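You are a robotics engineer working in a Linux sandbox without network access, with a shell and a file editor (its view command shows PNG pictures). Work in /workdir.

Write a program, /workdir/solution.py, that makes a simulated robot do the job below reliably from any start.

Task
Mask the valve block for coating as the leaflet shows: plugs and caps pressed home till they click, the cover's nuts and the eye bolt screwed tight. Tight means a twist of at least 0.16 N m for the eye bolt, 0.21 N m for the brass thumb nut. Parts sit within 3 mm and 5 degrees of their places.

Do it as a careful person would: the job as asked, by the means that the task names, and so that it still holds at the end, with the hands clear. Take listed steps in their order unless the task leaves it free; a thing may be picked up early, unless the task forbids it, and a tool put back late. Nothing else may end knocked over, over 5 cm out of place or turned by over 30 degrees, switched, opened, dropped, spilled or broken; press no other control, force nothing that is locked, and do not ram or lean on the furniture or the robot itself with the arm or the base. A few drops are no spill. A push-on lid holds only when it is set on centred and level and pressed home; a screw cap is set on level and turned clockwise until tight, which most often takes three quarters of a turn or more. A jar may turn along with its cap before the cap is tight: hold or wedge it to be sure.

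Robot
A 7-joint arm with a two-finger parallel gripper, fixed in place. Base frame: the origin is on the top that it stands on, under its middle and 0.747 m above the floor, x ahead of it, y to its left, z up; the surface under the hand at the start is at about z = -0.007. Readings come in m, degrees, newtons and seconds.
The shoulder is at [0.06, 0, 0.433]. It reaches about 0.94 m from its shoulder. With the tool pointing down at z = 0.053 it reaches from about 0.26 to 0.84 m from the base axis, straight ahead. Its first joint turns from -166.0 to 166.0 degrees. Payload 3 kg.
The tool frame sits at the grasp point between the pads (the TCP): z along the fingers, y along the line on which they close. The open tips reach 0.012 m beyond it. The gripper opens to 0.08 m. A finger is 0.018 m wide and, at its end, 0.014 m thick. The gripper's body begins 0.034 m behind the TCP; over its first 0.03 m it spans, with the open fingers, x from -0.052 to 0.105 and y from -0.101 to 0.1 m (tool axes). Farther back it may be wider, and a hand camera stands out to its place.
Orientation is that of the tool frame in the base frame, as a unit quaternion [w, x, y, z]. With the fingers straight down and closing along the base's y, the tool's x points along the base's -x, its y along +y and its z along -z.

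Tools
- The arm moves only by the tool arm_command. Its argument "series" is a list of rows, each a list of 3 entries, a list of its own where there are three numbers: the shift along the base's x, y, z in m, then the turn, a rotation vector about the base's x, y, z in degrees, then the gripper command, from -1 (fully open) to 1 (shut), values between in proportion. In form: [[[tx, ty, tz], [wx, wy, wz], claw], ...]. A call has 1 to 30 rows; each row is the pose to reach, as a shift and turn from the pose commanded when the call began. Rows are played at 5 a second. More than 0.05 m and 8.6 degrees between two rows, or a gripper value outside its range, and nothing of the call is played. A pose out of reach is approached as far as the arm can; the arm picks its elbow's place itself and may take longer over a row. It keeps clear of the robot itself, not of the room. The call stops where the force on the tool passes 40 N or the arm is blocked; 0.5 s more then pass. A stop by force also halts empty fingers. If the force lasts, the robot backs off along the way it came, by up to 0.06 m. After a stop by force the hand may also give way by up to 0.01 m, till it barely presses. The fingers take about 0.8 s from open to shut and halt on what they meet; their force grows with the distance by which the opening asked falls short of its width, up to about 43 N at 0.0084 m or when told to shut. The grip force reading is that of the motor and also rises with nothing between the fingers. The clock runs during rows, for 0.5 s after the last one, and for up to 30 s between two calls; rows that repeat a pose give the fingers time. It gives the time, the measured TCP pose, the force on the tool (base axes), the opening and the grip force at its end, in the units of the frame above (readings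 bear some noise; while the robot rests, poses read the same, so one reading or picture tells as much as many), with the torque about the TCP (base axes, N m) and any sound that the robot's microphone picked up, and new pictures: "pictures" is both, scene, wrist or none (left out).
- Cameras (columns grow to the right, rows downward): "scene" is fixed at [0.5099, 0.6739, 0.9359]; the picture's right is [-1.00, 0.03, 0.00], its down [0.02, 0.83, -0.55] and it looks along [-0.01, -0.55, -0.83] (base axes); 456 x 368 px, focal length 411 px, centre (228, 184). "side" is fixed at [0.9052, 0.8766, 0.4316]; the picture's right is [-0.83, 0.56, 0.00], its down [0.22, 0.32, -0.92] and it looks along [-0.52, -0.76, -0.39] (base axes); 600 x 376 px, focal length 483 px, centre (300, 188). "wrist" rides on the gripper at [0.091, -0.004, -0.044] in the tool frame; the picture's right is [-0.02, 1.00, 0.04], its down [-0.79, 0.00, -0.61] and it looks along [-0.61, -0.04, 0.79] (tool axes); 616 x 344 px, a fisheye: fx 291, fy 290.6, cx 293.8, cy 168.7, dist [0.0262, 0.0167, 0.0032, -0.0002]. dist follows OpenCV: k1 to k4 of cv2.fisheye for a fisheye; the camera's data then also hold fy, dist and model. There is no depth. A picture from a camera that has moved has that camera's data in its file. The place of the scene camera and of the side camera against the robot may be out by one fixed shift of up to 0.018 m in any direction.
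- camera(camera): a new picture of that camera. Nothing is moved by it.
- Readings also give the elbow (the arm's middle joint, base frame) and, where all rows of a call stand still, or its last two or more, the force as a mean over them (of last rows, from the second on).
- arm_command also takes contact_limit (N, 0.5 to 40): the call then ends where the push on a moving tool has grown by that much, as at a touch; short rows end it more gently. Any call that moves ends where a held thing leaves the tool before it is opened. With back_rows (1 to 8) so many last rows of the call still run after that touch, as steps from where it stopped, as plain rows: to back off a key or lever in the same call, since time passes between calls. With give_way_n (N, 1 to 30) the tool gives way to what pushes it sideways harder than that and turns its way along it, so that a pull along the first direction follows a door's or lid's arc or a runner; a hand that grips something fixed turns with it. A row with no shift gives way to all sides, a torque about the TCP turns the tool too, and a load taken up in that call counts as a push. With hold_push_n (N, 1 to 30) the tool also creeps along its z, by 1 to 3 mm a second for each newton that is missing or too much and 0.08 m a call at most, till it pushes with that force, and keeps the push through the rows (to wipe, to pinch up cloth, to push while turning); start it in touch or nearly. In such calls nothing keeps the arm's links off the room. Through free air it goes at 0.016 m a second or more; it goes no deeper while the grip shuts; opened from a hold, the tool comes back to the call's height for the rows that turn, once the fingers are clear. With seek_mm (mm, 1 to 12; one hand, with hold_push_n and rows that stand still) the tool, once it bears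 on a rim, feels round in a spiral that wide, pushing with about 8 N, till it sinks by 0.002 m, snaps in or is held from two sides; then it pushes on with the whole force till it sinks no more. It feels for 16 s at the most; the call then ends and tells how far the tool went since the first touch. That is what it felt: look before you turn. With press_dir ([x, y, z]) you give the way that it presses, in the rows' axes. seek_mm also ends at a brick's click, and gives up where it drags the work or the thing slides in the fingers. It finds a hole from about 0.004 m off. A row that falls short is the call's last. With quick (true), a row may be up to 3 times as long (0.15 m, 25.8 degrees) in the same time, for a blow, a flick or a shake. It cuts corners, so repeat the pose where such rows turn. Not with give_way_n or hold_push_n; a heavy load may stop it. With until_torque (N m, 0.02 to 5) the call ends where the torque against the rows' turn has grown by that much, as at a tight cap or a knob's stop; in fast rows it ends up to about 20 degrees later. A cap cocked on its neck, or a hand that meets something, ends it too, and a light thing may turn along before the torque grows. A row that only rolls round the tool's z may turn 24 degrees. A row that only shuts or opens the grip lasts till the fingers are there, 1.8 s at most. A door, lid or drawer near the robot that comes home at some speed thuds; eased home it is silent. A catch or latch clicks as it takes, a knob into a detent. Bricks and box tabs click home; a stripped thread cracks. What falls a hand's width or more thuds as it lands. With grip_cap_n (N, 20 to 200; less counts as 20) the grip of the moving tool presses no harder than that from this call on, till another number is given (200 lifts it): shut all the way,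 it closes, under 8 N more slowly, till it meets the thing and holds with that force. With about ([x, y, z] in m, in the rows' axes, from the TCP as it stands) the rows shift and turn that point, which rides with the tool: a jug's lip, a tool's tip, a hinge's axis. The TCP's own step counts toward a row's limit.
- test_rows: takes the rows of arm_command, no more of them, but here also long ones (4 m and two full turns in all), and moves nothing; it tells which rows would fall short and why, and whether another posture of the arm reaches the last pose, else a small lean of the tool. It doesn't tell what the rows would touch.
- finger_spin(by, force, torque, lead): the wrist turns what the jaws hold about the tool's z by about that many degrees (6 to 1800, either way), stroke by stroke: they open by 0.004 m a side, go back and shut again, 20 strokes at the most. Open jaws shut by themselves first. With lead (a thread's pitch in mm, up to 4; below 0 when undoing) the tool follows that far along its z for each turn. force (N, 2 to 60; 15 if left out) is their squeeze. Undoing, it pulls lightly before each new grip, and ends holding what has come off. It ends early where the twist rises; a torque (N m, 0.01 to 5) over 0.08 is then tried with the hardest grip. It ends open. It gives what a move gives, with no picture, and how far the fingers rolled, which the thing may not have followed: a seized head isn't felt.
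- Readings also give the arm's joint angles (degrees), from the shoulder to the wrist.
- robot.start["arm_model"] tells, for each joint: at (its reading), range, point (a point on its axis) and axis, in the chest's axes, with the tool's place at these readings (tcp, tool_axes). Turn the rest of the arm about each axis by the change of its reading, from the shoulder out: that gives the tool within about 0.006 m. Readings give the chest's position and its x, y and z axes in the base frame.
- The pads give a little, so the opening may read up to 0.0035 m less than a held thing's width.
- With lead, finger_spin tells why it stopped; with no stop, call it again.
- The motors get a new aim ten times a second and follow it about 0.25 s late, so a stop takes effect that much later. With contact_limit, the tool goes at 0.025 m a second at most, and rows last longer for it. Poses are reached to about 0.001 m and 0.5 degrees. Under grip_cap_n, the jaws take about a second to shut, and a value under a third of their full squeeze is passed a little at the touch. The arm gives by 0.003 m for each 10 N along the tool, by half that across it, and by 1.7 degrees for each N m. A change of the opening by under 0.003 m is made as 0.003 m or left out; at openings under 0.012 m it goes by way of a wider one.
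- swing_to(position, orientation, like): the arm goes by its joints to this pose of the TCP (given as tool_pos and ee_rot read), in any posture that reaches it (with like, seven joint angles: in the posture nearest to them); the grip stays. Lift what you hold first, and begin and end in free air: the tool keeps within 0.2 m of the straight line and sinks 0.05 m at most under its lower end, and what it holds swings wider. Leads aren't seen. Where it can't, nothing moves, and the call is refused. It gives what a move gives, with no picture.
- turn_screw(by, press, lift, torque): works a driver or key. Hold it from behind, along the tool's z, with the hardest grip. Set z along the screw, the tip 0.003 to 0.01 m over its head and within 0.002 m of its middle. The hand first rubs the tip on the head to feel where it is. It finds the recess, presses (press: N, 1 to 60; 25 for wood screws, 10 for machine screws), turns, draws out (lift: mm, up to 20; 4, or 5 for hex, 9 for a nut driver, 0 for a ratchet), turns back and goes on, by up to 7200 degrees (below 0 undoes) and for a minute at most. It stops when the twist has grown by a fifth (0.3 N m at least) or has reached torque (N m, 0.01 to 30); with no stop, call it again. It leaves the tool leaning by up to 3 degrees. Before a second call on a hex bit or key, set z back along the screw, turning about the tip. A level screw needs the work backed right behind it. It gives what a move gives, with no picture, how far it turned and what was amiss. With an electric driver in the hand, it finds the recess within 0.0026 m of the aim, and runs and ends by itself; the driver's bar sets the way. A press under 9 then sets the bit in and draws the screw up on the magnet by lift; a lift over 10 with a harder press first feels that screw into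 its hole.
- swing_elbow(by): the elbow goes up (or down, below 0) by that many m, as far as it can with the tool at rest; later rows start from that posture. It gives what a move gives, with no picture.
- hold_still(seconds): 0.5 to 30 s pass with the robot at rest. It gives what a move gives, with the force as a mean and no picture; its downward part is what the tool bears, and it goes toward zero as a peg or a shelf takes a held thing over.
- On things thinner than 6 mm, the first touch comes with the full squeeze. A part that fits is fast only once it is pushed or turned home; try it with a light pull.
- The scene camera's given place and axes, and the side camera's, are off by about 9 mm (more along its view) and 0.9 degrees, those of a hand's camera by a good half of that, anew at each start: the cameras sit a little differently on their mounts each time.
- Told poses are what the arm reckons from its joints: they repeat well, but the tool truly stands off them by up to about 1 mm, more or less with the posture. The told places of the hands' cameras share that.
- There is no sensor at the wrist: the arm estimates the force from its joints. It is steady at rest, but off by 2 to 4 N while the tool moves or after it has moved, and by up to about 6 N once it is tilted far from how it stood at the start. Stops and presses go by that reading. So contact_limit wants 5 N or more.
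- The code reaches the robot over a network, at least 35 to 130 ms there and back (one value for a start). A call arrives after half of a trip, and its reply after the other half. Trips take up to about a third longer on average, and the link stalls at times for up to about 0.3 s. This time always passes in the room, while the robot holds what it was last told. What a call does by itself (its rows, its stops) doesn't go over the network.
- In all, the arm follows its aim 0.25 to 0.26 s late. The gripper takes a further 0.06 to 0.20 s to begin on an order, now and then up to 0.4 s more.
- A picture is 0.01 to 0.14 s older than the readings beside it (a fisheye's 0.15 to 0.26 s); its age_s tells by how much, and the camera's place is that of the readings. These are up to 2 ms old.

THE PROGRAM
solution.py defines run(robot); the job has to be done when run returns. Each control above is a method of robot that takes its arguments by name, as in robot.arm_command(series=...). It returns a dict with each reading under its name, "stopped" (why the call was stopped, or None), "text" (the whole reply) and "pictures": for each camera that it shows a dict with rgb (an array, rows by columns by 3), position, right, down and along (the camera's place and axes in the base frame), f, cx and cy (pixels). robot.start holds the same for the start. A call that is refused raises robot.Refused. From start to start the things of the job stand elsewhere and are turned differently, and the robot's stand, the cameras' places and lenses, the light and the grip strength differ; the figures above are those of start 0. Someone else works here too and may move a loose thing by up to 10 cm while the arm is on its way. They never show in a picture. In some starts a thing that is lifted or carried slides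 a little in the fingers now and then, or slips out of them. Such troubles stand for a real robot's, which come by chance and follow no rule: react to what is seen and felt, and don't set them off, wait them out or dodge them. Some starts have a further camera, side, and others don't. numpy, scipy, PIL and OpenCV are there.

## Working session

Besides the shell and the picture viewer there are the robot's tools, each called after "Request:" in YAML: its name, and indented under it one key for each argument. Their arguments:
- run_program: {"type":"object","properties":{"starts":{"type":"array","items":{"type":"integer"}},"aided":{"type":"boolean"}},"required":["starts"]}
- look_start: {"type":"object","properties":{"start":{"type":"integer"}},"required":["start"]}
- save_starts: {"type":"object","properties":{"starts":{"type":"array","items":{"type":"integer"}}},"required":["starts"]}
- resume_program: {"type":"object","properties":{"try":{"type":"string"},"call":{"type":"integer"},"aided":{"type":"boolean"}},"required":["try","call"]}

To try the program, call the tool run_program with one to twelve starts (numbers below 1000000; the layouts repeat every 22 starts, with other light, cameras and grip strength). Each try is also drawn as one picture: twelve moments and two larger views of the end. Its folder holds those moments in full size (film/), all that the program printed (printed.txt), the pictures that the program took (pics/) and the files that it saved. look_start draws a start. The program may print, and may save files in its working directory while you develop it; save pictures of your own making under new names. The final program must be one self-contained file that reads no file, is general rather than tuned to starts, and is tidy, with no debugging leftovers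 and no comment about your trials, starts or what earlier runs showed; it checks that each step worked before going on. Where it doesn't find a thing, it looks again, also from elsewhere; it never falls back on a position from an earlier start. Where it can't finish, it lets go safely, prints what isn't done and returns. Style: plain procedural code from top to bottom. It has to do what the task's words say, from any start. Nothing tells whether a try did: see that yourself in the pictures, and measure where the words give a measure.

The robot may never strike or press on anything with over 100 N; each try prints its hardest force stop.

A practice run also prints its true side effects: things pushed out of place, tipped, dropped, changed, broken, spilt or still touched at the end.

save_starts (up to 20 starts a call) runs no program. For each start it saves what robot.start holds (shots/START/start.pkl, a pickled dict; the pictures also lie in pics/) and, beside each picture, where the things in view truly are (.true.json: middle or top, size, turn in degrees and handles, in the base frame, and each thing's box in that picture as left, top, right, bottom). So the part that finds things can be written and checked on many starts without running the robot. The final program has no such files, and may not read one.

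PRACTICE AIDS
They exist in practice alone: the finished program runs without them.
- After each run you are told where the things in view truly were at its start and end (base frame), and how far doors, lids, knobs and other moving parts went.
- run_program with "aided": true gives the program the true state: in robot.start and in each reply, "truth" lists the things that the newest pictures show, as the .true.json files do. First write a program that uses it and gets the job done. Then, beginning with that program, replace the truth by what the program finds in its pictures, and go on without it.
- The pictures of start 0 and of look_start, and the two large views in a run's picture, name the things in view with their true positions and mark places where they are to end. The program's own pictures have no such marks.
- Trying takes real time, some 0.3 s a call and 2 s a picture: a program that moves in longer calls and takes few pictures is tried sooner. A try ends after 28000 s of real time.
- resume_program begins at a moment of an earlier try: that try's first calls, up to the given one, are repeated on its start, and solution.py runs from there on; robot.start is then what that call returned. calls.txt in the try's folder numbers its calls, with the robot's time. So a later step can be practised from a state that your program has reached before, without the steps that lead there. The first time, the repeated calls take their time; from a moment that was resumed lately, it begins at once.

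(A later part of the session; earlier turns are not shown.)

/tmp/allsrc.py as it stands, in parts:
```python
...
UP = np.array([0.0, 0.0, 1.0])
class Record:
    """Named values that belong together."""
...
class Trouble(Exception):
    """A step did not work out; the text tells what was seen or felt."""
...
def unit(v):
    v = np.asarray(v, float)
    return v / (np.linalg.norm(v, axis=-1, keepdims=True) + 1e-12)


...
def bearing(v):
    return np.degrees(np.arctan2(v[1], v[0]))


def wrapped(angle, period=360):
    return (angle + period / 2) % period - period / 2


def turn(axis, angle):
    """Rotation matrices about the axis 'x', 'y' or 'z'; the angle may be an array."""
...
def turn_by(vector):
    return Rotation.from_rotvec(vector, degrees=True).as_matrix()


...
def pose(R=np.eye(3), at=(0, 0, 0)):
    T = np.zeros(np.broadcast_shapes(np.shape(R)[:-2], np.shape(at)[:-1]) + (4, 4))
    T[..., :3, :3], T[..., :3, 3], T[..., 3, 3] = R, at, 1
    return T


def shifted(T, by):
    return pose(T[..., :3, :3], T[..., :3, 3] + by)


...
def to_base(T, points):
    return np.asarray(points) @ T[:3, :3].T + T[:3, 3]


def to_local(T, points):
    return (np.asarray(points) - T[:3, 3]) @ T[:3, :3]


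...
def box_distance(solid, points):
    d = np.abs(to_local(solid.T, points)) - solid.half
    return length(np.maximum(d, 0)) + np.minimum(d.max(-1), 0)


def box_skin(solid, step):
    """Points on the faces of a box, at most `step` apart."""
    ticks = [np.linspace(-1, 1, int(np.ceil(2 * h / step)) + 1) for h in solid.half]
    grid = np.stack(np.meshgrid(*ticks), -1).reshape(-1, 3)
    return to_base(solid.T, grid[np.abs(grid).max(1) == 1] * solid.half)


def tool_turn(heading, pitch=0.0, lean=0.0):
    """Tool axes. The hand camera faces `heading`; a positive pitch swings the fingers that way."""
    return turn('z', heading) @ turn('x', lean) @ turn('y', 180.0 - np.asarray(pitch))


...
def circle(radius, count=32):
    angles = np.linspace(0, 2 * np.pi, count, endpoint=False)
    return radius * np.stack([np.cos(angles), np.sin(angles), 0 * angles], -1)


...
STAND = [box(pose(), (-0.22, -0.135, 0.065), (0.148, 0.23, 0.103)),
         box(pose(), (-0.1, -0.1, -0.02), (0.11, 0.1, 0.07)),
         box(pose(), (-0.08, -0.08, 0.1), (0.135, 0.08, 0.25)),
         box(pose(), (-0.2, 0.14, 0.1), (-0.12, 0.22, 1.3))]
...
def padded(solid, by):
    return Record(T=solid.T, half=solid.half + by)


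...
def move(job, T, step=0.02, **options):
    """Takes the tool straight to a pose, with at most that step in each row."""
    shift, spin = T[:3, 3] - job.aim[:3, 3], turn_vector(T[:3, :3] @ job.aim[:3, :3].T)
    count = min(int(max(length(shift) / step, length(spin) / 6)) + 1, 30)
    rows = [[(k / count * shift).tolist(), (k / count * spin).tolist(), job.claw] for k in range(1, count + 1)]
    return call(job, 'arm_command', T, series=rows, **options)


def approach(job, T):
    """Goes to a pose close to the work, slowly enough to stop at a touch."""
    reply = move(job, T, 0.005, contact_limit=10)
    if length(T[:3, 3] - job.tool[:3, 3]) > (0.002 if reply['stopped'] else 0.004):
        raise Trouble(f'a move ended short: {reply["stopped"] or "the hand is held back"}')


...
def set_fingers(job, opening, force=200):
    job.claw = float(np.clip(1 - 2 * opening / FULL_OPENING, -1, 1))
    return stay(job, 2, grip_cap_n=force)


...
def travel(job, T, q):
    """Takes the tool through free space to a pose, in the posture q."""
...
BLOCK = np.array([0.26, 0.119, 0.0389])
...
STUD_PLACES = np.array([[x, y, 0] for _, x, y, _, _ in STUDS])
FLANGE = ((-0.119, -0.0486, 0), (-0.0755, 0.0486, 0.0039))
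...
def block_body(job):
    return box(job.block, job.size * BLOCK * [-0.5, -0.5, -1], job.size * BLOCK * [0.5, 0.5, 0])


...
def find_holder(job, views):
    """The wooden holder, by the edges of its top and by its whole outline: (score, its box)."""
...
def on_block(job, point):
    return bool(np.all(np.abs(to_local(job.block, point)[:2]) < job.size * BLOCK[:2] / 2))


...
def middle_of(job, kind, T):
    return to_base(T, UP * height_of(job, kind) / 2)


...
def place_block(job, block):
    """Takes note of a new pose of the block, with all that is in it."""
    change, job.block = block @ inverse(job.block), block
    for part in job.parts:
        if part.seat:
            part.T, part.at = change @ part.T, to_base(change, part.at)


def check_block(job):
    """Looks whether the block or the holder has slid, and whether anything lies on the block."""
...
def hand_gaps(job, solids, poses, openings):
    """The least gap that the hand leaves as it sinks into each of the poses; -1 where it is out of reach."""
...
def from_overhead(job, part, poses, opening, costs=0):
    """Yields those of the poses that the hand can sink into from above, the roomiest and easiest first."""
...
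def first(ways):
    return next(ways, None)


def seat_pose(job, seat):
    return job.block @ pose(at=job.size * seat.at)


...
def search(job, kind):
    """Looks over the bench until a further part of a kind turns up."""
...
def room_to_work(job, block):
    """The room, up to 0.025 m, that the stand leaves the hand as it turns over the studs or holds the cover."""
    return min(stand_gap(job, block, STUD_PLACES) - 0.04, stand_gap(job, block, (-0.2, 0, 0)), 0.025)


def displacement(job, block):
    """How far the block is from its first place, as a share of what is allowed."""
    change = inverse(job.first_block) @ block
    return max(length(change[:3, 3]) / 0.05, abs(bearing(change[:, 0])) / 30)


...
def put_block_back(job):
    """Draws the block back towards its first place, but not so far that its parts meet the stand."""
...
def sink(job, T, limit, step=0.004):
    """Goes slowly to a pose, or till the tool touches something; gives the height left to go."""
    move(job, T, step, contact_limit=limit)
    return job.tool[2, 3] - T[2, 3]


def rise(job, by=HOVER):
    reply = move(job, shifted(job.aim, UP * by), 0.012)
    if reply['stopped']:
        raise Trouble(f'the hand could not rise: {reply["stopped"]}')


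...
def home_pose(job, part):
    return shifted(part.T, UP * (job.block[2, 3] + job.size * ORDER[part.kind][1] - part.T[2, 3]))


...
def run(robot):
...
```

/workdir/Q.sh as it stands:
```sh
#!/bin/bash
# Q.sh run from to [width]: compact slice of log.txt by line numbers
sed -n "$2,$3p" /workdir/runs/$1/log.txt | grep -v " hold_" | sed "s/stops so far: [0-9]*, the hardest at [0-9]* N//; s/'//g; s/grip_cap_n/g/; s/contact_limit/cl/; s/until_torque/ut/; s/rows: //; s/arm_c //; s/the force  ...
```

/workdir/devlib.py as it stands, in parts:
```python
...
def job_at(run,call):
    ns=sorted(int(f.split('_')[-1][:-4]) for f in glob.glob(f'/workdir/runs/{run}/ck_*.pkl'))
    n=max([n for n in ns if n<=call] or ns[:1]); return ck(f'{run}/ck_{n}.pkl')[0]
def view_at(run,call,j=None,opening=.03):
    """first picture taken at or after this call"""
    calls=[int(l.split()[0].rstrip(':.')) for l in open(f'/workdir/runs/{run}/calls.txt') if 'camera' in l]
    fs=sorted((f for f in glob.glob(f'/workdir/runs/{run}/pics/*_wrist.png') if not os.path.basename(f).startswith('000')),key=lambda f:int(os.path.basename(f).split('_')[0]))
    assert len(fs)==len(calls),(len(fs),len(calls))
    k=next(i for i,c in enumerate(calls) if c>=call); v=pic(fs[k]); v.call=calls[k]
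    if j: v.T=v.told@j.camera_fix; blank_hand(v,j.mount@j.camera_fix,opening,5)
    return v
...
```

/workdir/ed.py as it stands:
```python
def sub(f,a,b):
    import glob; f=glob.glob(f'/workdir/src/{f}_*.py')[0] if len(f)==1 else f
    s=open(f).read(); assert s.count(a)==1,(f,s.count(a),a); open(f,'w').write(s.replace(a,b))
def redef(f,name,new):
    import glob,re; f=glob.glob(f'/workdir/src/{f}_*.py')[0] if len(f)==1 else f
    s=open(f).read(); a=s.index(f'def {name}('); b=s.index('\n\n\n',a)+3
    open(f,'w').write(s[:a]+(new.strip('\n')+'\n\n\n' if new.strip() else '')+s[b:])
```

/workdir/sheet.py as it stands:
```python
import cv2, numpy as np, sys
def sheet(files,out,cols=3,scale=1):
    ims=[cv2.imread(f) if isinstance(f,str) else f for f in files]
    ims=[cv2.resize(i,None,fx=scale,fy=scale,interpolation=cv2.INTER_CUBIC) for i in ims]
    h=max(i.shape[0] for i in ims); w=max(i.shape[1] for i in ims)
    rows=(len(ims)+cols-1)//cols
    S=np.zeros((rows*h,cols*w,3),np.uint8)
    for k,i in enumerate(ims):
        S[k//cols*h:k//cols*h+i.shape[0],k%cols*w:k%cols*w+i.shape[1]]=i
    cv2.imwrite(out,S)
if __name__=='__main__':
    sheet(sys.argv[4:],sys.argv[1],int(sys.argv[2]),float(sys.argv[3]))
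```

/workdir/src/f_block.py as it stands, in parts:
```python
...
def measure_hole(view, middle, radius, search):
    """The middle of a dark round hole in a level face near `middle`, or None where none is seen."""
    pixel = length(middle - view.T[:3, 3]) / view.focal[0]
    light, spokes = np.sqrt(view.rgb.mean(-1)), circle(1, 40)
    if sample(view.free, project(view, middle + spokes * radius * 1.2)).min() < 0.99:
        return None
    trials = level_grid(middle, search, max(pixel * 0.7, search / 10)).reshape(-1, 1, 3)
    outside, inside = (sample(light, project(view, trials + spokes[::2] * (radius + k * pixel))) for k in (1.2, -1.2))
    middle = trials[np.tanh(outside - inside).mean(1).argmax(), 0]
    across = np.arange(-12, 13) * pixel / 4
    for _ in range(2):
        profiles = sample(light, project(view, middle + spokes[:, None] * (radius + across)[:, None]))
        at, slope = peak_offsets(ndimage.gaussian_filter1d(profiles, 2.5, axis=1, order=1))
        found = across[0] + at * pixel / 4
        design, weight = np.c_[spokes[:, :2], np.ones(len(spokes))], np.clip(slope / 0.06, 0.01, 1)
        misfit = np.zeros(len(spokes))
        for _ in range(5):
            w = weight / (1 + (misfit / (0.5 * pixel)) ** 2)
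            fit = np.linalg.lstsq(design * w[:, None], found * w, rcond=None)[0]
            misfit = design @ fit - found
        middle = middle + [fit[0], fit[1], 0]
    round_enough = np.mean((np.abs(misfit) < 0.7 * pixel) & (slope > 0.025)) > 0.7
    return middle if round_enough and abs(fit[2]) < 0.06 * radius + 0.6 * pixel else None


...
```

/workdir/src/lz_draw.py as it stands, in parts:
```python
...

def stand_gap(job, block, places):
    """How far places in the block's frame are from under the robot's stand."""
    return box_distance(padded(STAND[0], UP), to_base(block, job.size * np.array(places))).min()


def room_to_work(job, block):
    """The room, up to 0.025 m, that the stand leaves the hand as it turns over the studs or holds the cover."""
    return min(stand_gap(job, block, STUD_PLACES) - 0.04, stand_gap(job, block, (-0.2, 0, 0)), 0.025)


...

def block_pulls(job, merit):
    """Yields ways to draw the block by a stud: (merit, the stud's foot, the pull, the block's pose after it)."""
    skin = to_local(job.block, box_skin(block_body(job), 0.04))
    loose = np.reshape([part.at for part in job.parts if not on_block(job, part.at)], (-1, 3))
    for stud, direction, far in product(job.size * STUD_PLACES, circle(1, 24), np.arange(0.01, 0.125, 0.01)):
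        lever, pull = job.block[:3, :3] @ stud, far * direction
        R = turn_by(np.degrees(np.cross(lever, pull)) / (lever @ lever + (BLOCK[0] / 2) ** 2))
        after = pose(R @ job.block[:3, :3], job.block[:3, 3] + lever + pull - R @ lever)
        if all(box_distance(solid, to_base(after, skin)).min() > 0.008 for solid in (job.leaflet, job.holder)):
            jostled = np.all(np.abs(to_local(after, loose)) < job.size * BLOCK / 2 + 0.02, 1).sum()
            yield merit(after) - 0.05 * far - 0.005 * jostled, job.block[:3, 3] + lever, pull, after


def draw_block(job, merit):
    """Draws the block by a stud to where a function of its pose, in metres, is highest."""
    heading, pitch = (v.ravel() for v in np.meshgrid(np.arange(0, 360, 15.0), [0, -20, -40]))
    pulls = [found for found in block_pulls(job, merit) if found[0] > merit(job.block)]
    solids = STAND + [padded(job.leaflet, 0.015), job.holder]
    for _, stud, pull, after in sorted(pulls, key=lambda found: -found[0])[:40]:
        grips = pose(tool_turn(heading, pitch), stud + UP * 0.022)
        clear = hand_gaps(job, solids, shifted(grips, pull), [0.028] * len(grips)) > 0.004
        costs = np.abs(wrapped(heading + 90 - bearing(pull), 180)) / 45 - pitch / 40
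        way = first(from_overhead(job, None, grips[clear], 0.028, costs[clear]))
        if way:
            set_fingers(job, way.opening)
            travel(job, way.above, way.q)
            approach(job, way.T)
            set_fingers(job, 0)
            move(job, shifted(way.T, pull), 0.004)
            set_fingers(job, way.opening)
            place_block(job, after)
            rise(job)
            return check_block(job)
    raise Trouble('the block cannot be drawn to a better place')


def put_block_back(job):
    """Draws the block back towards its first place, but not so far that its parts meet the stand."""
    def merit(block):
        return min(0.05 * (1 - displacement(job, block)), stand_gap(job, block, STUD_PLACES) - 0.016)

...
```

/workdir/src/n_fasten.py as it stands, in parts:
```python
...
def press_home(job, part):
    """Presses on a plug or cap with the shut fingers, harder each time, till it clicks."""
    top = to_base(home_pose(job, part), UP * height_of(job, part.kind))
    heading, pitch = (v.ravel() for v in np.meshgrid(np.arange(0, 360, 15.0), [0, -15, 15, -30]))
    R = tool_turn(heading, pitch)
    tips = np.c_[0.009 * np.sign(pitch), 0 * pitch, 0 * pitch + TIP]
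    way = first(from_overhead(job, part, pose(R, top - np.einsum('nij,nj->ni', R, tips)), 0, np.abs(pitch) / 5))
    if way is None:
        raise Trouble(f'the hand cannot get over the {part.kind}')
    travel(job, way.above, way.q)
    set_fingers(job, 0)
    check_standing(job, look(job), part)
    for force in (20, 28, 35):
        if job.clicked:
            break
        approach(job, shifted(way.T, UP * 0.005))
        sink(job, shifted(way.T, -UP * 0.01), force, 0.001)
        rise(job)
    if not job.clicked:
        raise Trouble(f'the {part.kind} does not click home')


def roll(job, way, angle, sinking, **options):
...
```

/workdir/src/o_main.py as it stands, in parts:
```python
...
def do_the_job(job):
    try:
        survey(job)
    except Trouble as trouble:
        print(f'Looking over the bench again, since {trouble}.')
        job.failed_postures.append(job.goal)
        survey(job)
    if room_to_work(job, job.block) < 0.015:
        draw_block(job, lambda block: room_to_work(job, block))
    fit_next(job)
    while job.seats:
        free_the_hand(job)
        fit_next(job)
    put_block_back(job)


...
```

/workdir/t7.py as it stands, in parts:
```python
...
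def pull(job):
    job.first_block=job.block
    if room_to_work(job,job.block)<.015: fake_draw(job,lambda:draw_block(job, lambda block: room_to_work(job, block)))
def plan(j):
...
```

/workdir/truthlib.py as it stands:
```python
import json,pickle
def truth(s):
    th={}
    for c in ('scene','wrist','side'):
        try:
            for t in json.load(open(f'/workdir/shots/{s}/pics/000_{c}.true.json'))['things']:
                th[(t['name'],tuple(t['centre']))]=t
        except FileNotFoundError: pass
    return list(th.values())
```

```bash
cd /workdir && cat > E.py <<'E'
# E.py run... : end views (wrist) -> v/a.png
import sys,cv2,numpy as np
ims=[cv2.imread(f'runs/{r}/film.png')[600:,(640 if len(sys.argv)>2 else 0):] for r in sys.argv[1:]]
if len(ims)>1:
    if len(ims)%2: ims.append(ims[0]*0)
    ims=[np.hstack(ims[i:i+2]) for i in range(0,len(ims),2)]
cv2.imwrite('v/a.png',np.vstack(ims))
E
python E.py 046_start113; bash Q.sh 046_start113 940 953 170; grep -c . runs/046_start113/log.txt; grep -n "force on the tool passed" runs/046_start11[34]/log.txt | cut -c1-220
```

```text
915 1485.0 {(7 [.0 .0 -13.0] .0 .62)} [.3226 -.2118 .0632] F [.5 -1.1 1.0] M .02 o .0164 5.0 
# cap_slide 1.0 .0164 5.6 call 917
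918 1487.2 {(2 [.0 .0 -4.9] .0 .62)} [.3224 -.2121 .0585] F [.7 -1.1 1.1] M -.03 o .0164 5.5 
919 1488.4 {g: 200 (2 [0 0 0] .0 .36)} [.3223 -.2121 .0584] F [.6 -.6 1.1] M -.02 o .0252 .1 
920 1489.8 {(4 [.0 .0 40.0] .0 .36)} [.3223 -.2116 .0986] F [.4 .0 -2.6] M -.31 o .0252 .0 
# set_in None
921 1490.9 swing {q: [-43 19 -2 162 -24 -2 -141] dq: 0 err: .3} [.3226 -.2121 .1114] F [2.4 1.0 -1.0] M -.19 o .0252 .1 
922 1492.3 {g: 200 (2 [0 0 0] .0 1.0)} [.3225 -.212 .1113] F [2.5 1.0 -1.1] M -.21 o .0 24.6 
925 1495.7 {cl: 10 (8 [.0 .0 -35.0] .0 1.0)} [.3228 -.212 .0763] F [.4 1.9 .6] M .1 o .0 24.5 
926 1498.3 {cl: 20 (16 [.0 .0 -15.0] .0 1.0)} [.3229 -.2121 .0745] F [.2 1.9 .0] M .1 o .0 24.7 heard: snap  stopped in row 10: touch
927 1499.7 {(4 [.0 .0 40.0] .0 1.0)} [.3221 -.2127 .1142] F [2.3 .4 -1.7] M -.19 o .0 24.8 
928 1500.5 {(1 [.0 .0 2.0] .0 1.0)} [.3226 -.2124 .1163] F [1.7 .1 -1.8] M -.08 o .0 23.9 
1324
runs/046_start113/log.txt:61:93 146.3 arm_c {'contact_limit': 20, 'rows': (16, [0.0, 0.0, -15.0], 0.0, 1.0)} [0.3627, -0.1398, 0.0691] F [1.2, 1.0, 0.3] M -0.14 o 0.0003 0.0 heard: snap stops so far: 1, the hardest at 51
runs/046_start113/log.txt:122:151 238.8 arm_c {'contact_limit': 20, 'rows': (16, [0.0, 0.0, -15.0], 0.0, 1.0)} [0.3662, -0.2102, 0.0691] F [1.6, 0.7, 0.5] M 0.03 o 0.0003 0.1 heard: snap stops so far: 2, the hardest at 5
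runs/046_start113/log.txt:341:362 593.4 arm_c {'contact_limit': 20, 'rows': (16, [0.0, 0.0, -15.0], 0.0, 1.0)} [0.323, -0.1778, 0.0694] F [0.9, 1.4, -0.2] M -0.04 o 0.0007 0.0 heard: snap stops so far: 3, the hardest at 
runs/046_start113/log.txt:380:399 654.1 arm_c {'contact_limit': 20, 'rows': (16, [0.0, 0.0, -15.0], 0.0, 1.0)} [0.4034, -0.1367, 0.0692] F [2.7, 1.4, 1.5] M -0.19 o 0.0 0.0 heard: snap stops so far: 4, the hardest at 58 
runs/046_start113/log.txt:588:591 977.9 arm_c {'contact_limit': 10, 'rows': (9, [-0.6, -1.6, -40.0], 0.6, 0.39)} [0.3287, 0.1038, 0.0069] F [1.5, 1.4, -1.5] M 0.05 o 0.0241 0.0 stops so far: 5, the hardest at 58 N stoppe
runs/046_start114/log.txt:58:90 132.3 arm_c {'contact_limit': 20, 'rows': (16, [0.0, 0.0, -15.0], 0.0, 1.0)} [0.3483, 0.1895, 0.0676] F [0.4, -0.1, -0.7] M 0.02 o 0.0 0.1 heard: snap stops so far: 1, the hardest at 40 N 
runs/046_start114/log.txt:227:251 421.9 arm_c {'contact_limit': 20, 'rows': (16, [0.0, 0.0, -15.0], 0.0, 1.0)} [0.3451, 0.1411, 0.068] F [0.1, -0.6, -2.7] M 0.01 o 0.0 0.0 heard: snap stops so far: 2, the hardest at 44 N
runs/046_start114/log.txt:284:305 513.9 arm_c {'contact_limit': 20, 'rows': (16, [0.0, 0.0, -15.0], 0.0, 1.0)} [0.3245, 0.2123, 0.0675] F [1.0, 0.8, -2.5] M -0.02 o 0.0 0.1 heard: snap stops so far: 3, the hardest at 45 
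runs/046_start114/log.txt:340:358 602.5 arm_c {'contact_limit': 20, 'rows': (16, [0.0, 0.0, -15.0], 0.0, 1.0)} [0.3742, 0.2182, 0.0675] F [0.7, 2.3, -1.0] M 0.16 o 0.0047 0.1 heard: snap stops so far: 4, the hardest at 4
runs/046_start114/log.txt:402:417 706.1 arm_c {'contact_limit': 20, 'rows': (16, [0.0, 0.0, -15.0], 0.0, 1.0)} [0.3216, 0.1627, 0.0673] F [-0.4, 1.2, 5.3] M 0.17 o 0.0 0.0 heard: snap stops so far: 5, the hardest at 45 N
runs/046_start114/log.txt:595:595 1005.0 arm_c {'rows': (13, [50.0, 0.0, 0.0], 0.0, 1.0)} [0.3744, 0.2393, 0.0564] F [-1.6, 1.4, -1.3] M 0.08 o 0.0142 32.8 heard: pop stops so far: 6, the hardest at 45 N stopped in row 9
runs/046_start114/log.txt:999:970 1601.4 finge {'by': 35, 'force': 60, 'torque': 0.21, 'lead': 1.25} [0.2441, 0.263, 0.0681] F [-3.7, -0.9, 1.2] M 0.21 o 0.0252 32.8 stops so far: 7, the hardest at 45 N stopped: the forc
runs/046_start114/log.txt:1002:972 1604.1 arm_c {'grip_cap_n': 200, 'rows': (2, [0, 0, 0], 0.0, 1.0)} [0.2446, 0.2639, 0.0682] F [-0.5, 1.9, -1.9] M -0.03 o 0.0252 32.8 stops so far: 8, the hardest at 45 N stopped in row
runs/046_start114/log.txt:1004:974 1607.7 arm_c {'grip_cap_n': 200, 'rows': (2, [0, 0, 0], 0.0, 0.13)} [0.244, 0.2624, 0.0677] F [-1.3, 0.9, -3.2] M 0.1 o 0.0355 0.0 stops so far: 9, the hardest at 45 N stopped in row 1:
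runs/046_start114/log.txt:1010:979 1627.4 arm_c {'grip_cap_n': 200, 'rows': (2, [0, 0, 0], 0.0, 1.0)} [0.2435, 0.2634, 0.0682] F [-3.4, -2.2, 2.7] M 0.15 o 0.0252 33.5 stops so far: 10, the hardest at 45 N stopped in row
```

View /workdir/v/a.png

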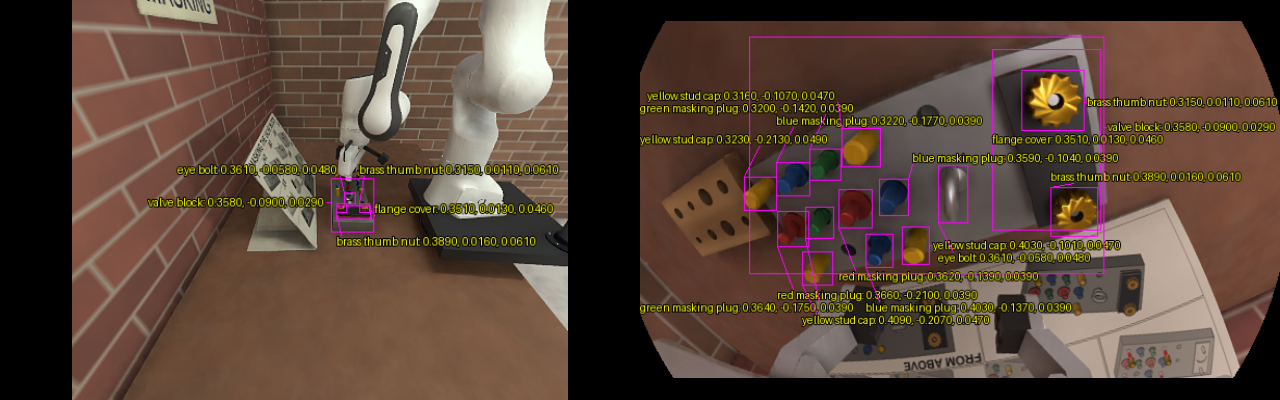

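```bash
cd /workdir && cat > t25.py <<'E'
import re,glob,sys
for d in sorted(sum((glob.glob(f'runs/{r}_start*') for r in sys.argv[1:]),[])):
    out=[];prev=None
    for l in open(d+'/log.txt'):
        if '=====' in l: kind=l.split()[2]
        m=re.search(r'\} \[([-\d.]+), ([-\d.]+), ([-\d.]+)\]',l)
        if m:
            z=float(m[3]); c=re.search(r"'contact_limit': (\d+), 'rows': \(1[56], \[-?0.0, -?0.0, -15",l)
            if c: out.append(f"{kind[0]}{(z-prev)*1000+5:.1f}"+('' if 'snap' in l else '?')+('!' if 'passed its limit' in l else ''))
            prev=z
    print(d[5:],*out)
E
python t25.py 042 044 046;  bash Q.sh 046_start114 893 925 130; bash Q.sh 046_start114 985 1012 130
```

```text
042_start108 r1.2 r1.2 b1.9 b0.8 b1.0 g1.7 g0.9! c1.3 c2.7? c2.4 c2.3 c1.1
042_start110 r1.0 r0.8! b1.3 b0.8 b0.8 g1.2 g1.0 c2.3 c2.7 c2.7 c1.3
042_start115 r0.8 r2.4? r1.6 b0.6 b0.9 b0.1 g1.6 g1.0 c2.5? c2.2 c1.1 c1.2 c2.3? c2.0
042_start116 r0.6 r1.6 b1.0 b0.7 b0.9 g0.2 g0.8 c1.0 c2.9? c2.2 c3.1? c2.3 c2.2? c2.1
042_start117 r2.2? r1.0 r1.8? r1.0 b0.9 b2.0? b1.2 b-0.0 g0.7 g1.0 c2.7? c1.8 c1.3 c1.2 c1.7? c1.8
042_start118 r0.2 r-0.1 b0.1 b1.4 b0.4 g0.5 g2.2? g1.0 c1.0
044_start110 r0.8 r0.8 b0.6 b1.3 g0.9 g0.8 c1.1 c1.5 c2.0? c2.0 c1.3
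044_start116 r1.1 r0.7 b1.0 b1.0 b1.2 g0.9 c1.9 c2.5 c1.5 c2.4? c2.0
044_start118 r0.8 r-0.3 b0.3 b-0.1 b0.6 g0.9 g0.1 c1.0 c0.9 c1.2 c1.0
044_start119 r-0.0 r1.2? r0.5 b-0.1 b0.3 b0.5 g0.4 g0.3 c2.1? c1.6 c2.1 c1.1 c1.4
044_start120 r1.3 r1.7? r0.7! b0.6 b0.5 b2.3? b1.7 g0.5 g0.7 c2.1? c2.0 c2.5? c1.8 c1.4 c1.6
044_start121 r-0.3 r0.2 b1.9? b1.2 b0.9 g0.5 g0.5 c1.6 c1.3 c1.7? c2.1 c1.5
046_start112 r0.2 r0.7 b0.2 b-0.0 b0.1 g0.2 g-0.0 c0.4 c2.2? c1.7 c2.1? c1.9 c2.7? c2.2
046_start113 r1.7! r1.6! b1.2 b1.7! b1.1! g1.3 g1.2 c2.4 c2.1 c3.4? c2.6 c3.2
046_start114 r0.9! r0.8 b1.1! b1.0! b0.5! g1.1! g0.5 c1.1 c1.3 c2.9? c2.2 c2.7? c1.8
046_start120 r0.7 r1.6? r1.0 b0.8 b1.4 b2.5? b1.3 g1.2 g1.0 c2.5? c2.1 c2.6? c2.8 c1.4 c1.4
046_start122 r-0.0! r0.5 b-0.2 b1.0 b0.2 g0.5 g0.9 c2.5 c2.6? c2.0 c0.8 c2.7
046_start126 r0.6
868 1423.7 {(1 [.0 .0 10.1] .0 -.22)} [.2687 .2876 .103] F [-1.1 1.0 -2.8] M -.16 o .0488 .0 
869 1425.6 swing {q: [36 19 0 137 -2 44 -3] dq: 0 err: .6} [.407 .2432 .1627] F [-1.1 1.4 -2.4] M .03 o .0488 .1 
# block_by_holes 3 [-.13 -.08] -.05
# checkpoint 871
# ===== nut 871 1426.7 01:43
872 1429.0 swing {q: [76 30 5 141 9 28 12] dq: 0 err: .4} [.1068 .3819 .0734] F [-1.8 1.9 -2.5] M -.06 o .0488 .1 
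# likeliest 1 nut .91 tilt 0 [.071 .325 .003]
875 1433.3 swing {q: [75 30 8 146 -1 24 -77] dq: 3 err: .4} [.0873 .3555 .0668] F [-2.2 .7 -1.7] M -.23 o .0488 .1 
876 1436.2 swing {q: [76 30 9 150 -8 21 -168] dq: 4 err: .8} [.0666 .3284 .062] F [-1.9 1.9 -2.8] M .03 o .0488 .1 
# likeliest 2 nut .9 tilt 0 [.071 .325 .003]
# by_its_holes [0.  .2]
879 1439.7 {g: 200 (2 [0 0 0] .0 -.05)} [.0664 .328 .0617] F [-2.0 .7 -2.9] M .05 o .0418 .1 
880 1441.4 swing {q: [89 34 -3 159 -7 -13 -176] dq: 1 err: .5} [.0715 .3255 .0505] F [-1.9 .4 -2.2] M .05 o .0418 .1 
# refit .91 [-.2 -.5  0. ]
883 1445.2 {cl: 10 (9 [-.2 -.5 -40.0] .0 -.05)} [.0713 .3249 .0106] F [-.6 .7 -2.4] M .13 o .0418 .0 
884 1446.6 {g: 200 (2 [0 0 0] .0 1.0)} [.0713 .3246 .0102] F [-.6 1.5 -3.0] M .18 o .0254 32.8 
885 1448.0 {(4 [.0 .0 40.0] .0 1.0)} [.0711 .3246 .0507] F [-1.0 .3 -3.3] M -.32 o .0254 32.6 
886 1450.2 swing {q: [47 19 -3 162 -45 -2 -174] dq: 4 err: .4} [.2447 .2637 .1139] F [-1.9 .2 -3.1] M -.12 o .0254 33.5 
887 1452.0 {cl: 10 (6 [.0 .0 -27.8] .0 1.0)} [.2447 .2641 .0866] F [-2.4 .3 -1.9] M .18 o .0254 33.2 
888 1454.0 {cl: 8 (7 [.0 .0 -12.2] .0 1.0)} [.2448 .264 .0738] F [-2.8 .6 -.4] M .07 o .0254 32.9 
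889 1455.2 {g: 200 (2 [0 0 0] .0 .14)} [.2448 .2641 .074] F [-2.6 .3 .4] M .04 o .0344 .0 
890 1456.6 {(4 [.0 .0 40.0] .0 .14)} [.2447 .2639 .1143] F [-1.8 -.3 -4.8] M .06 o .0344 .1 
# set_in None
891 1457.7 swing {q: [49 20 -5 162 -48 -3 -171] dq: 3 err: .6} [.2447 .2644 .1078] F [-3.4 -.5 -2.0] M -.04 o .0344 .1 
892 1458.7 {g: 200 (2 [0 0 0] .0 .13)} [.2448 .2644 .108] F [-3.5 -.4 -2.0] M -.03 o .0344 .1 
895 1462.2 {cl: 10 (9 [.0 .0 -40.0] .0 .13)} [.2448 .2642 .0676] F [-1.7 1.5 -2.0] M .27 o .0344 .1 
896 1463.7 {g: 200 (2 [0 0 0] .0 1.0)} [.2451 .2641 .0677] F [-.4 .5 -1.5] M .27 o .0259 33.3 
897 1465.5 {ut: .63 (6 [.0 .0 -.5] 135.0 1.0)} [.2451 .2642 .0673] F [-3.3 1.8 -.8] M .15 o .0259 32.7 
957 1558.7 {ut: .63 (5 [.0 .0 -.4] 101.5 1.0)} [.2443 .2643 .0675] F [-1.7 .1 -1.6] M .01 o .0254 33.4 
958 1559.9 {g: 200 (2 [0 0 0] .0 .13)} [.2444 .2642 .0675] F [-.6 -.3 -3.3] M -.02 o .0353 .1 
959 1561.6 {(5 [.0 .0 .4] 111.5 .13)} [.2451 .2639 .0679] F [-3.6 1.6 -1.7] M -.04 o .0353 .1 
960 1562.8 {g: 200 (2 [0 0 0] .0 1.0)} [.2449 .2636 .0677] F [-3.0 1.6 -1.1] M -.07 o .0257 33.1 
961 1564.6 {ut: .63 (6 [.0 .0 -.4] 120.0 1.0)} [.2443 .2643 .0676] F [-2.6 3.5 -2.3] M .31 o .0257 32.8 
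962 1566.6 {g: 200 (2 [0 0 0] .0 .13)} [.2442 .264 .0672] F [-1.1 1.2 -1.6] M -.09 o .0346 .2 
963 1568.4 {(6 [.0 .0 .4] 116.5 .13)} [.2444 .264 .0681] F [-1.5 1.2 -3.1] M -.04 o .0346 .0 
964 1582.4 finge {by: 35 force: 60 torque: .21 lead: 1.25} [.2446 .2634 .0684] F [-1.3 2.1 -1.3] M .1 o .0401 .1  fingers rolled: 
# bears_twist 2172 True
965 1583.7 {(1 [.0 .4 -.7] .2 .13)} [.2446 .2634 .0684] F [-1.3 2.1 -1.2] M .11 o .0353 .0 
966 1584.9 {g: 200 (2 [0 0 0] .0 1.0)} [.2446 .2632 .0672] F [-2.3 1.1 -1.7] M .42 o .0254 33.0 
967 1586.7 {ut: .63 (6 [.0 .0 -.4] 120.0 1.0)} [.2439 .2625 .067] F [-2.5 -3.4 -.7] M .03 o .0254 32.8 
968 1588.8 {g: 200 (2 [0 0 0] .0 .13)} [.2438 .2624 .0668] F [1.1 .8 -2.4] M -.27 o .0353 .1 
969 1590.6 {(6 [.0 .0 .4] 134.7 .13)} [.2446 .264 .0679] F [-1.5 1.3 -2.7] M .11 o .0353 .0 
970 1601.4 finge {by: 35 force: 60 torque: .21 lead: 1.25} [.2441 .263 .0681] F [-3.7 -.9 1.2] M .21 o .0252 32.8  stopped: the fo
# bears_twist 2292 False
971 1602.7 {(1 [.5 .8 -.4] .3 .13)} [.2451 .2643 .0682] F [-1.9 .4 -3.2] M -.03 o .0353 .0 
972 1604.1 {g: 200 (2 [0 0 0] .0 1.0)} [.2446 .2639 .0682] F [-.5 1.9 -1.9] M -.03 o .0252 32.8  stopped in row 2: the force on th
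973 1606.7 {ut: .63 (6 [.0 .0 -.4] 120.0 1.0)} [.2437 .2625 .0678] F [-5.2 -6.3 6.6] M .37 o .0256 33.4 
974 1607.7 {g: 200 (2 [0 0 0] .0 .13)} [.244 .2624 .0677] F [-1.3 .9 -3.2] M .1 o .0355 .0  stopped in row 1: the force on the too
975 1609.0 {(1 [.6 1.4 .0] .8 .13)} [.2446 .2645 .0679] F [-1.8 2.5 -2.4] M -.15 o .0351 .1 
976 1610.9 {(6 [.0 .0 -.0] 137.6 .13)} [.2443 .2644 .068] F [.8 .8 -2.5] M -.08 o .0351 .1 
977 1624.3 finge {by: 35 force: 60 torque: .21 lead: 1.25} [.2433 .2638 .0669] F [.2 -1.1 -2.9] M .02 o .0403 .1  fingers rolled: 
# bears_twist 2412 True
978 1625.7 {(1 [1.3 .0 .8] .3 .13)} [.2445 .2643 .0681] F [-.2 .8 -2.9] M -.07 o .0355 .2 
979 1627.4 {g: 200 (2 [0 0 0] .0 1.0)} [.2435 .2634 .0682] F [-3.4 -2.2 2.7] M .15 o .0252 33.5  stopped in row 2: the force on th
980 1629.6 {ut: .63 (6 [.0 .0 -.4] 120.0 1.0)} [.2428 .2617 .0681] F [-2.4 -2.5 -4.9] M .0 o .0257 33.2 
981 1631.2 {g: 200 (2 [0 0 0] .0 .13)} [.2428 .2617 .0681] F [-1.0 1.2 -1.5] M .07 o .0355 .0 
```

```bash
cd /workdir && cat > e_.py <<'E'
from ed import *
f='src/lz_draw.py'
redef(f,'block_pulls','''
def block_holds(job):
    """Yields where the TCP can take the block along and in which direction, both in the block's frame,
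    and whether it grips there. It grips a bare stud, or pushes on a side of the block or the fastened cover."""
    for seat in job.seats:
        if seat.kind in ('cap', 'nut') and all(part.seat is not seat for part in job.parts):
            for direction in circle(1, 24):
                yield job.size * np.r_[seat.at[:2], 0.022], direction, True
    for outward in circle(1, 4):
        yield outward * (job.size * BLOCK / 2 + PUSH_GAP + 0.009) + UP * 0.005, -outward, False
    if not job.seats:
        yield np.array([job.size * FLANGE[1][0] + PUSH_GAP + 0.009, 0, 0.02]), np.array([-1, 0, 0]), False


def block_moves(job, merit):
    """Yields the ways to slide the block that raise its merit."""
    skin = to_local(job.block, box_skin(block_body(job), 0.04))
    loose = np.reshape([part.at for part in job.parts if not on_block(job, part.at)], (-1, 3))
    for (at, direction, grips), far in product(block_holds(job), np.arange(0.01, 0.125, 0.01)):
        lever, by = at * [1, 1, 0], far * direction
        R = turn_by(np.degrees(np.cross(lever, by)) / (lever @ lever + (BLOCK[0] / 2) ** 2))
        after = job.block @ pose(R, lever + by - R @ lever)
        if all(box_distance(solid, to_base(after, skin)).min() > 0.008 for solid in (job.leaflet, job.holder)):
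            jostled = np.all(np.abs(to_local(after, loose)) < job.size * BLOCK / 2 + 0.02, 1).sum()
            gain = merit(after) - merit(job.block) - 0.05 * far - 0.005 * jostled
            if gain > 0:
                yield Record(gain=gain, at=to_base(job.block, at), grips=grips, after=after,
                             by=job.block[:3, :3] @ (by if grips else by + PUSH_GAP * direction))
''')
redef(f,'draw_block','''
def draw_block(job, merit):
    """Slides the block to where its merit, a function of its pose that counts in metres, is highest."""
    turned, pitch = (v.ravel() for v in np.meshgrid(np.arange(0, 360, 15.0), [0, -20, -40]))
    solids = STAND + [padded(job.leaflet, 0.015), job.holder]
    for plan in sorted(block_moves(job, merit), key=lambda plan: -plan.gain)[:40]:
        holds = pose(tool_turn(bearing(plan.by) + turned, pitch), plan.at)
        usable = hand_gaps(job, solids, shifted(holds, plan.by), [0.028] * len(holds)) > 0.004
        usable &= plan.grips | (turned % 180 == 0)
        costs = np.abs(wrapped(turned + 90, 180)) / 45 - pitch / 40
        way = first(from_overhead(job, None, holds[usable], 0.028, costs[usable]))
        if way:
            set_fingers(job, way.opening)
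            travel(job, way.above, way.q)
            approach(job, way.T)
            set_fingers(job, 0 if plan.grips else way.opening)
            move(job, shifted(way.T, plan.by), 0.004)
            set_fingers(job, way.opening)
            move(job, shifted(job.tool, -0.003 * unit(plan.by)))
            place_block(job, plan.after)
            rise(job)
            return check_block(job)
    raise Trouble('the block cannot be slid to a better place')
''')
sub(f,'''def stand_gap(''','''PUSH_GAP = 0.004


def stand_gap(''')
sub('n','''        sink(job, shifted(way.T, -UP * 0.01), force, 0.001)
        rise(job)
''','''        sink(job, shifted(way.T, -UP * 0.01), force, 0.001)
        if job.clicked:
            rise(job, 0.002)
            sink(job, shifted(way.T, -UP * 0.005), 12, 0.001)
        rise(job)
''')
sub('n','''harder each time, till it clicks."""''','''harder each time, till it clicks; then once more, lightly."""''')
E
python e_.py; cat t7.py | head -60; cat P.sh
```

```text
# offline planning test
from devlib import *
B=pickle.load(open('blocks.pkl','rb'))
LIM=np.array([[-164,164],[-99,99],[-164,164],[6,174],[-164,164],[-33,179],[-209,119.]])
def mkjob(s,seed=0):
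    rng=np.random.default_rng(seed*100+s)
    j=Record(**vars(B[s])); j.bench=j.block[2,3]-j.size*BLOCK[2]; j.limits=LIM; j.held=None; j.chance=rng; j.opening=.03; j.parts=[]; j.failed_postures=[]; j.seats=list_seats()
    j.middle=to_base(j.block,(0,-.08,0)); j.q=np.array([bearing(j.middle),5,0,142,0,33,0.])
    for t in truth(s):
        k=NAMES.get(t['name'][:3])
        if k:
            T=resting_pose(j,k,*t['centre'][:2],t['yaw'] if k=='cover' and seed==0 else rng.uniform(0,360),KINDS[k].tilts[0],j.bench)
            j.parts.append(Record(kind=k,at=middle_of(j,k,T),T=T,seat=None))
    j.room=ConvexHull([(-0.08, 0), (-0.08, 0.09), (0.06, 0), (0.06, 0.09)])
    extend_room(j, to_base(j.block, circle(1) * [0.22, 0.2, 0] + [0, -0.08, 0]))
    known=np.vstack([p.at for p in j.parts]+[box_skin(block_body(j),1)]); j.worktop=ConvexHull(known[:,:2]); extend_room(j,known)
    return j
def go(j,w):
    r=route(j,w.q); S=obstacles(j); c=[round(1000*clearance(j,q,S)) for q in (j.q,w.q)]; j.q=w.q; return "" if r else f"!ROUTE{c}"
import devlib
def fake_draw(j,f):
    sv={n:getattr(devlib,n) for n in('set_fingers','travel','approach','move','rise','check_block')}
    for n in sv: setattr(devlib,n,lambda *a,**k:None)
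    devlib.move=lambda j,T,*a:print('  drag to',T[:2,3],end=' ')
    devlib.approach=lambda j,T,*a:print('  from',T[:2,3],end=' ')
    try: f()
    except Trouble as e: print(e)
    for n in sv: setattr(devlib,n,sv[n])
    print('room',round(room_to_work(j,j.block),3),'disp',round(displacement(j,j.block),2),'gap',round(stand_gap(j,j.block,STUD_PLACES),3))
def pull(job):
    job.first_block=job.block
    if room_to_work(job,job.block)<.015: fake_draw(job,lambda:draw_block(job, lambda block: room_to_work(job, block)))
def plan(j):
    out=[]; pull(j)
    for seat in j.seats:
        ps=[p for p in j.parts if p.kind==seat.kind and not p.seat]
        if not ps: out.append('-'); continue
        p=ps[0]; o=seat.kind[:2]
        if not fitting_grasps(j,p,p.T,seat): o+='!SEAT'
        for k in range(6):
            w=way_to_fit(j,p,seat)
            if (w and not needs_turning(p.kind,p.T)) or 'SEAT' in o: break
            turning=bool(w)
            w=w or way_to_shift(j,p)
            if not w:
                nb=[x for x in sorted(j.parts,key=lambda x:length(x.at-p.at))[1:] if not x.seat and length(x.at-p.at)<.13]
                if not nb and 'D' not in o: o+='D'; fake_draw(j,lambda:make_room(j,p)); continue
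                if not nb: o+=f'!SHIFT{p.at.round(2)}'; break
                d=(free_spots(j,nb[0])[0]-nb[0].at)*[1,1,0]; nb[0].T=shifted(nb[0].T,d); nb[0].at=nb[0].at+d; o+='N'; continue
            j.opening=w.opening; o+=go(j,w)
            sk=abs(w.T[:3,1]@p.T[:3,1 if p.kind=='cover' else 2])
            o+='T' if turning else 's' if sk<.2 else f'R{np.degrees(np.arcsin(min(sk,1))):.0f}'
            j.held=p; j.in_hand=inverse(w.T)@p.T; j.rest_turn=righted(j) if turning else w.T[:3,:3]; j.opening-=.008
            try: w=way_to_lay(j,seat)
            except Trouble: o+='!LAY'; w=None; break
            o+=go(j,w); p.T=w.T@j.in_hand; a=middle_of(j,p.kind,p.T)
            if turning and tilt_of(p.T)>8: o+=str(round(tilt_of(p.T)))
            p.T=resting_pose(j,p.kind,a[0],a[1],bearing(p.T[:,0]),0 if tilt_of(p.T)<20 else KINDS[p.kind].tilts[0],j.bench); p.at=middle_of(j,p.kind,p.T); j.held=None; w=None
        if w:
            j.opening=w.opening; o+=go(j,w); j.held=p; j.in_hand=inverse(w.T)@p.T; j.opening=grip_width(j,p.kind)
export OMP_NUM_THREADS=1 OPENBLAS_NUM_THREADS=1; (python3 t7.py "range(0,11)" $1 > /tmp/a.txt 2>&1 & python3 t7.py "range(11,22)" $1 > /tmp/b.txt 2>&1; wait); cat /tmp/a.txt /tmp/b.txt
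```

```bash
cd /workdir && cat > t26.py <<'E'
from devlib import *
import devlib
def fake_draw(j,f):
    sv={n:getattr(devlib,n) for n in('set_fingers','travel','approach','move','rise','check_block')}
    for n in sv: setattr(devlib,n,lambda *a,**k:None)
    devlib.move=lambda j,T,*a:a and print('  to',to_local(j.block,T[:3,3]),end=' ')
    devlib.approach=lambda j,T,*a:print('  from',to_local(j.block,T[:3,3]),end=' ')
    try: f()
    except Trouble as e: print(e)
    for n in sv: setattr(devlib,n,sv[n])
    print('room',round(room_to_work(j,j.block),3),'disp',round(displacement(j,j.block),2),'gap',round(stand_gap(j,j.block,STUD_PLACES),3))
def finish(j):
    j.parts=[]
    for s in j.seats:
        p=Record(kind=s.kind,seat=s,T=seat_pose(j,s)@pose(turn('z',0 if s.kind=='cover' else j.chance.uniform(0,360)))); p.T=home_pose(j,p); p.at=middle_of(j,p.kind,p.T); j.parts.append(p)
    j.seats=[]
run='046_start126'
for size in (0.97,1.02,1.09):
  for d in ([0,0,0],[-.01,-.01,0],[.01,-.01,0]):
    j=job_at(run,0); j.block=shifted(j.first_block,d); j.first_block=j.block
    if size==.97 and d[0]==0:
        allc=[int(l.split()[0].rstrip(':.')) for l in open(f'runs/{run}/calls.txt') if 'camera' in l]
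        H=find_holder(j,[view_at(run,c,j,.08) for c in allc[1:7]])[1]
    j.holder=Record(T=shifted(H.T,d),half=H.half); j.size=size
    t=time.time()
    fake_draw(j,lambda:draw_block(j, lambda block: room_to_work(j, block)))
    finish(j)
    fake_draw(j,lambda:put_block_back(j)); print(round(time.time()-t))
for run in ('046_start114','046_start120','046_start112'):
    for d in circle(.07,4):
        j=job_at(run,0); j.first_block=shifted(j.block,j.block[:3,:3]@turn('z',20)@d); finish(j);fake_draw(j,lambda:put_block_back(j))
E
python t26.py
```

```text
  from [ 0.0128 -0.0396  0.0213]   to [ 0.0901 -0.0603  0.0213] room 0.025 disp 1.5 gap 0.069
  from [-0.0602  0.      0.02  ]   to [-0.1142  0.      0.02  ] room -0.011 disp 0.75 gap 0.029
1
  from [ 0.0128 -0.0396  0.0213]   to [ 0.0764 -0.1032  0.0213] room 0.025 disp 1.77 gap 0.068
  from [-0.     -0.0707  0.005 ]   to [-0.      0.0033  0.005 ]   from [-0.0602  0.      0.02  ]   to [-0.0742  0.      0.02  ] room -0.032 disp 0.88 gap 0.03
1
  from [ 0.1089 -0.0396  0.0213]   to [ 0.1889 -0.0396  0.0213] room 0.025 disp 1.55 gap 0.075
  from [-0.0602 -0.      0.02  ]   to [-0.1142 -0.      0.02  ] room -0.009 disp 0.63 gap 0.031
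0
  from [0.0135 0.0416 0.0224]   to [0.0842 0.1123 0.0224] room 0.025 disp 1.96 gap 0.067
  from [-0.      0.0737  0.005 ]   to [-0.     -0.0103  0.005 ]   from [-0.064 -0.     0.02 ]   to [-0.088  0.     0.02 ] room -0.047 disp 0.77 gap 0.046
1
  from [ 0.0135 -0.0416  0.0224]   to [ 0.0842 -0.1123  0.0224] room 0.025 disp 1.96 gap 0.074
  from [-0.     -0.0737  0.005 ]   to [0.     0.0103 0.005 ]   from [-0.064  0.     0.02 ]   to [-0.078  0.     0.02 ] the block cannot be slid to a better place
room -0.035 disp 0.97 gap 0.03
1
  from [ 0.0135 -0.0416  0.0224]   to [ 0.07   -0.0982  0.0224] room 0.025 disp 1.57 gap 0.073
  from [-0.     -0.0737  0.005 ]   to [-0.     -0.0097  0.005 ]   from [-0.064  0.     0.02 ]   to [-0.078  0.     0.02 ] room -0.022 disp 0.76 gap 0.03
1
  from [-0.1063 -0.0382  0.024 ]   to [-0.0285 -0.1159  0.024 ] room 0.025 disp 1.39 gap 0.067
  from [-0.     -0.0779  0.005 ]   to [-0.     -0.0239  0.005 ] room -0.018 disp 0.76 gap 0.022
1
  from [-0.1063 -0.0382  0.024 ]   to [-0.0214 -0.123   0.024 ] room 0.025 disp 1.51 gap 0.066
  from [-0.     -0.0779  0.005 ]   to [-0.     -0.0239  0.005 ] room -0.02 disp 0.81 gap 0.02
1
  from [ 0.0144 -0.0445  0.024 ]   to [ 0.0837 -0.0845  0.024 ] room 0.025 disp 1.53 gap 0.066
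  from [-0.0693  0.      0.02  ]   to [-0.1133  0.      0.02  ]   from [-0.     -0.0779  0.005 ]   to [-0.     -0.0539  0.005 ] room -0.016 disp 0.7 gap 0.025
1
  from [-0.1399  0.      0.005 ]   to [-0.0759  0.      0.005 ] room 0.025 disp 0.49 gap 0.118
  from [-0.     -0.0711  0.005 ]   to [-0.     -0.0071  0.005 ] room 0.025 disp 0.49 gap 0.139
  from [0.1399 0.     0.005 ]   to [0.0759 0.     0.005 ] room 0.025 disp 0.49 gap 0.08
  from [0.     0.0711 0.005 ]   to [0.     0.0171 0.005 ] room 0.0 disp 0.57 gap 0.04
  from [-0.1383  0.      0.005 ]   to [-0.0743  0.      0.005 ] room 0.025 disp 0.49 gap 0.186
  from [-0.     -0.0704  0.005 ]   to [-0.     -0.0064  0.005 ] room 0.025 disp 0.49 gap 0.258
  from [0.1383 0.     0.005 ]   to [0.0743 0.     0.005 ] room 0.025 disp 0.49 gap 0.228
  from [-0.      0.0704  0.005 ]   to [-0.      0.0064  0.005 ] room 0.025 disp 0.49 gap 0.146
  from [-0.1435  0.      0.005 ]   to [-0.0795  0.      0.005 ] room 0.025 disp 0.49 gap 0.258
  from [-0.     -0.0727  0.005 ]   to [-0.     -0.0087  0.005 ] room 0.025 disp 0.49 gap 0.237
  from [-0.0628 -0.      0.02  ]   to [-0.1268 -0.      0.02  ] room 0.025 disp 0.49 gap 0.153
  from [0.     0.0727 0.005 ]   to [0.     0.0087 0.005 ] room 0.025 disp 0.49 gap 0.183
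```

```bash
cd /workdir && cat > e_.py <<'E'
from ed import *
f='src/lz_draw.py'
sub(f,'- 0.05 * far -','- 0.15 * far -')
sub(f,'up to 0.025 m','up to 0.022 m')
sub(f,'(-0.2, 0, 0)), 0.025)','(-0.2, 0, 0)), 0.022)')
sub('o','''    if room_to_work(job, job.block) < 0.015:
        draw_block(job, lambda block: room_to_work(job, block))
''','''    for _ in range(2):
        if room_to_work(job, job.block) < 0.013:
            draw_block(job, lambda block: room_to_work(job, block))
''')
E
python e_.py; python t26.py | head -27 | grep -v '^[0-9]$' | sed 's/.*room/room/' | tr '\n' '|'; for s in 112 113 114 120 122; do echo; echo == $s; grep -n TROUBLE runs/046_start$s/log.txt | cut -c1-120 | head -8; done
```

```text
room 0.022 disp 1.5 gap 0.069|room -0.011 disp 0.75 gap 0.029|room 0.022 disp 1.77 gap 0.068|  from [-0.     -0.0707  0.005 ]   to [ 0.     -0.0067  0.005 ]   from [-0.0602  0.      0.02  ]   to [-0.0742  0.      0.02  ] the block cannot be slid to a better place|room -0.024 disp 0.9 gap 0.027|room 0.022 disp 1.55 gap 0.075|room -0.009 disp 0.63 gap 0.031|room 0.022 disp 1.53 gap 0.064|room -0.017 disp 0.81 gap 0.023|room 0.021 disp 1.77 gap 0.063|room -0.031 disp 0.89 gap 0.022|room 0.021 disp 1.34 gap 0.062|room -0.005 disp 0.88 gap 0.036|room 0.022 disp 1.39 gap 0.067|room -0.018 disp 0.76 gap 0.022|room 0.022 disp 1.51 gap 0.066|room -0.02 disp 0.81 gap 0.02|room 0.022 disp 1.53 gap 0.066|room -0.016 disp 0.7 gap 0.025|
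== 112
113:   # TROUBLE in inspect no cap is to be made out where one was seen
505:   # TROUBLE in inspect no cap is to be made out where one was seen
508:   # TROUBLE in inspect no cap is to be made out where one was seen

== 113
167:   # TROUBLE in set_in the blue cannot be brought to its place in this grip
242:   # TROUBLE in set_in the blue cannot be brought to its place in this grip
409:   # TROUBLE in pick the hand could not rise: stopped in row 3: the held thing left the tool; the commanded pose is 
559:   # TROUBLE in pick the cap no longer lies as it did
612:   # TROUBLE in pick the hand could not rise: stopped in row 3: the held thing left the tool; the commanded pose is 

== 114
171:   # TROUBLE in check_standing the blue is not seen to stand in its place
567:   # TROUBLE in lay_down a swing ended short: the held thing left the tool; the commanded pose is now the measured o

== 120
787:   # TROUBLE in pick a move ended short: the hand is held back

== 122
252:   # TROUBLE in lay_down a swing ended short: the held thing left the tool; the commanded pose is now the measured o
497:   # TROUBLE in lay_down a swing ended short: the held thing left the tool; the commanded pose is now the measured o
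707:   # TROUBLE in lay_down a swing ended short: the held thing left the tool; the commanded pose is now the measured o
795:   # TROUBLE in pick the cover no longer lies as it did
814:   # TROUBLE in pick the cover is not between the fingers
830:   # TROUBLE in pick the cover no longer lies as it did
844:   # TROUBLE in pick the cover no longer lies as it did
863:   # TROUBLE in pick the cover is not between the fingers
```

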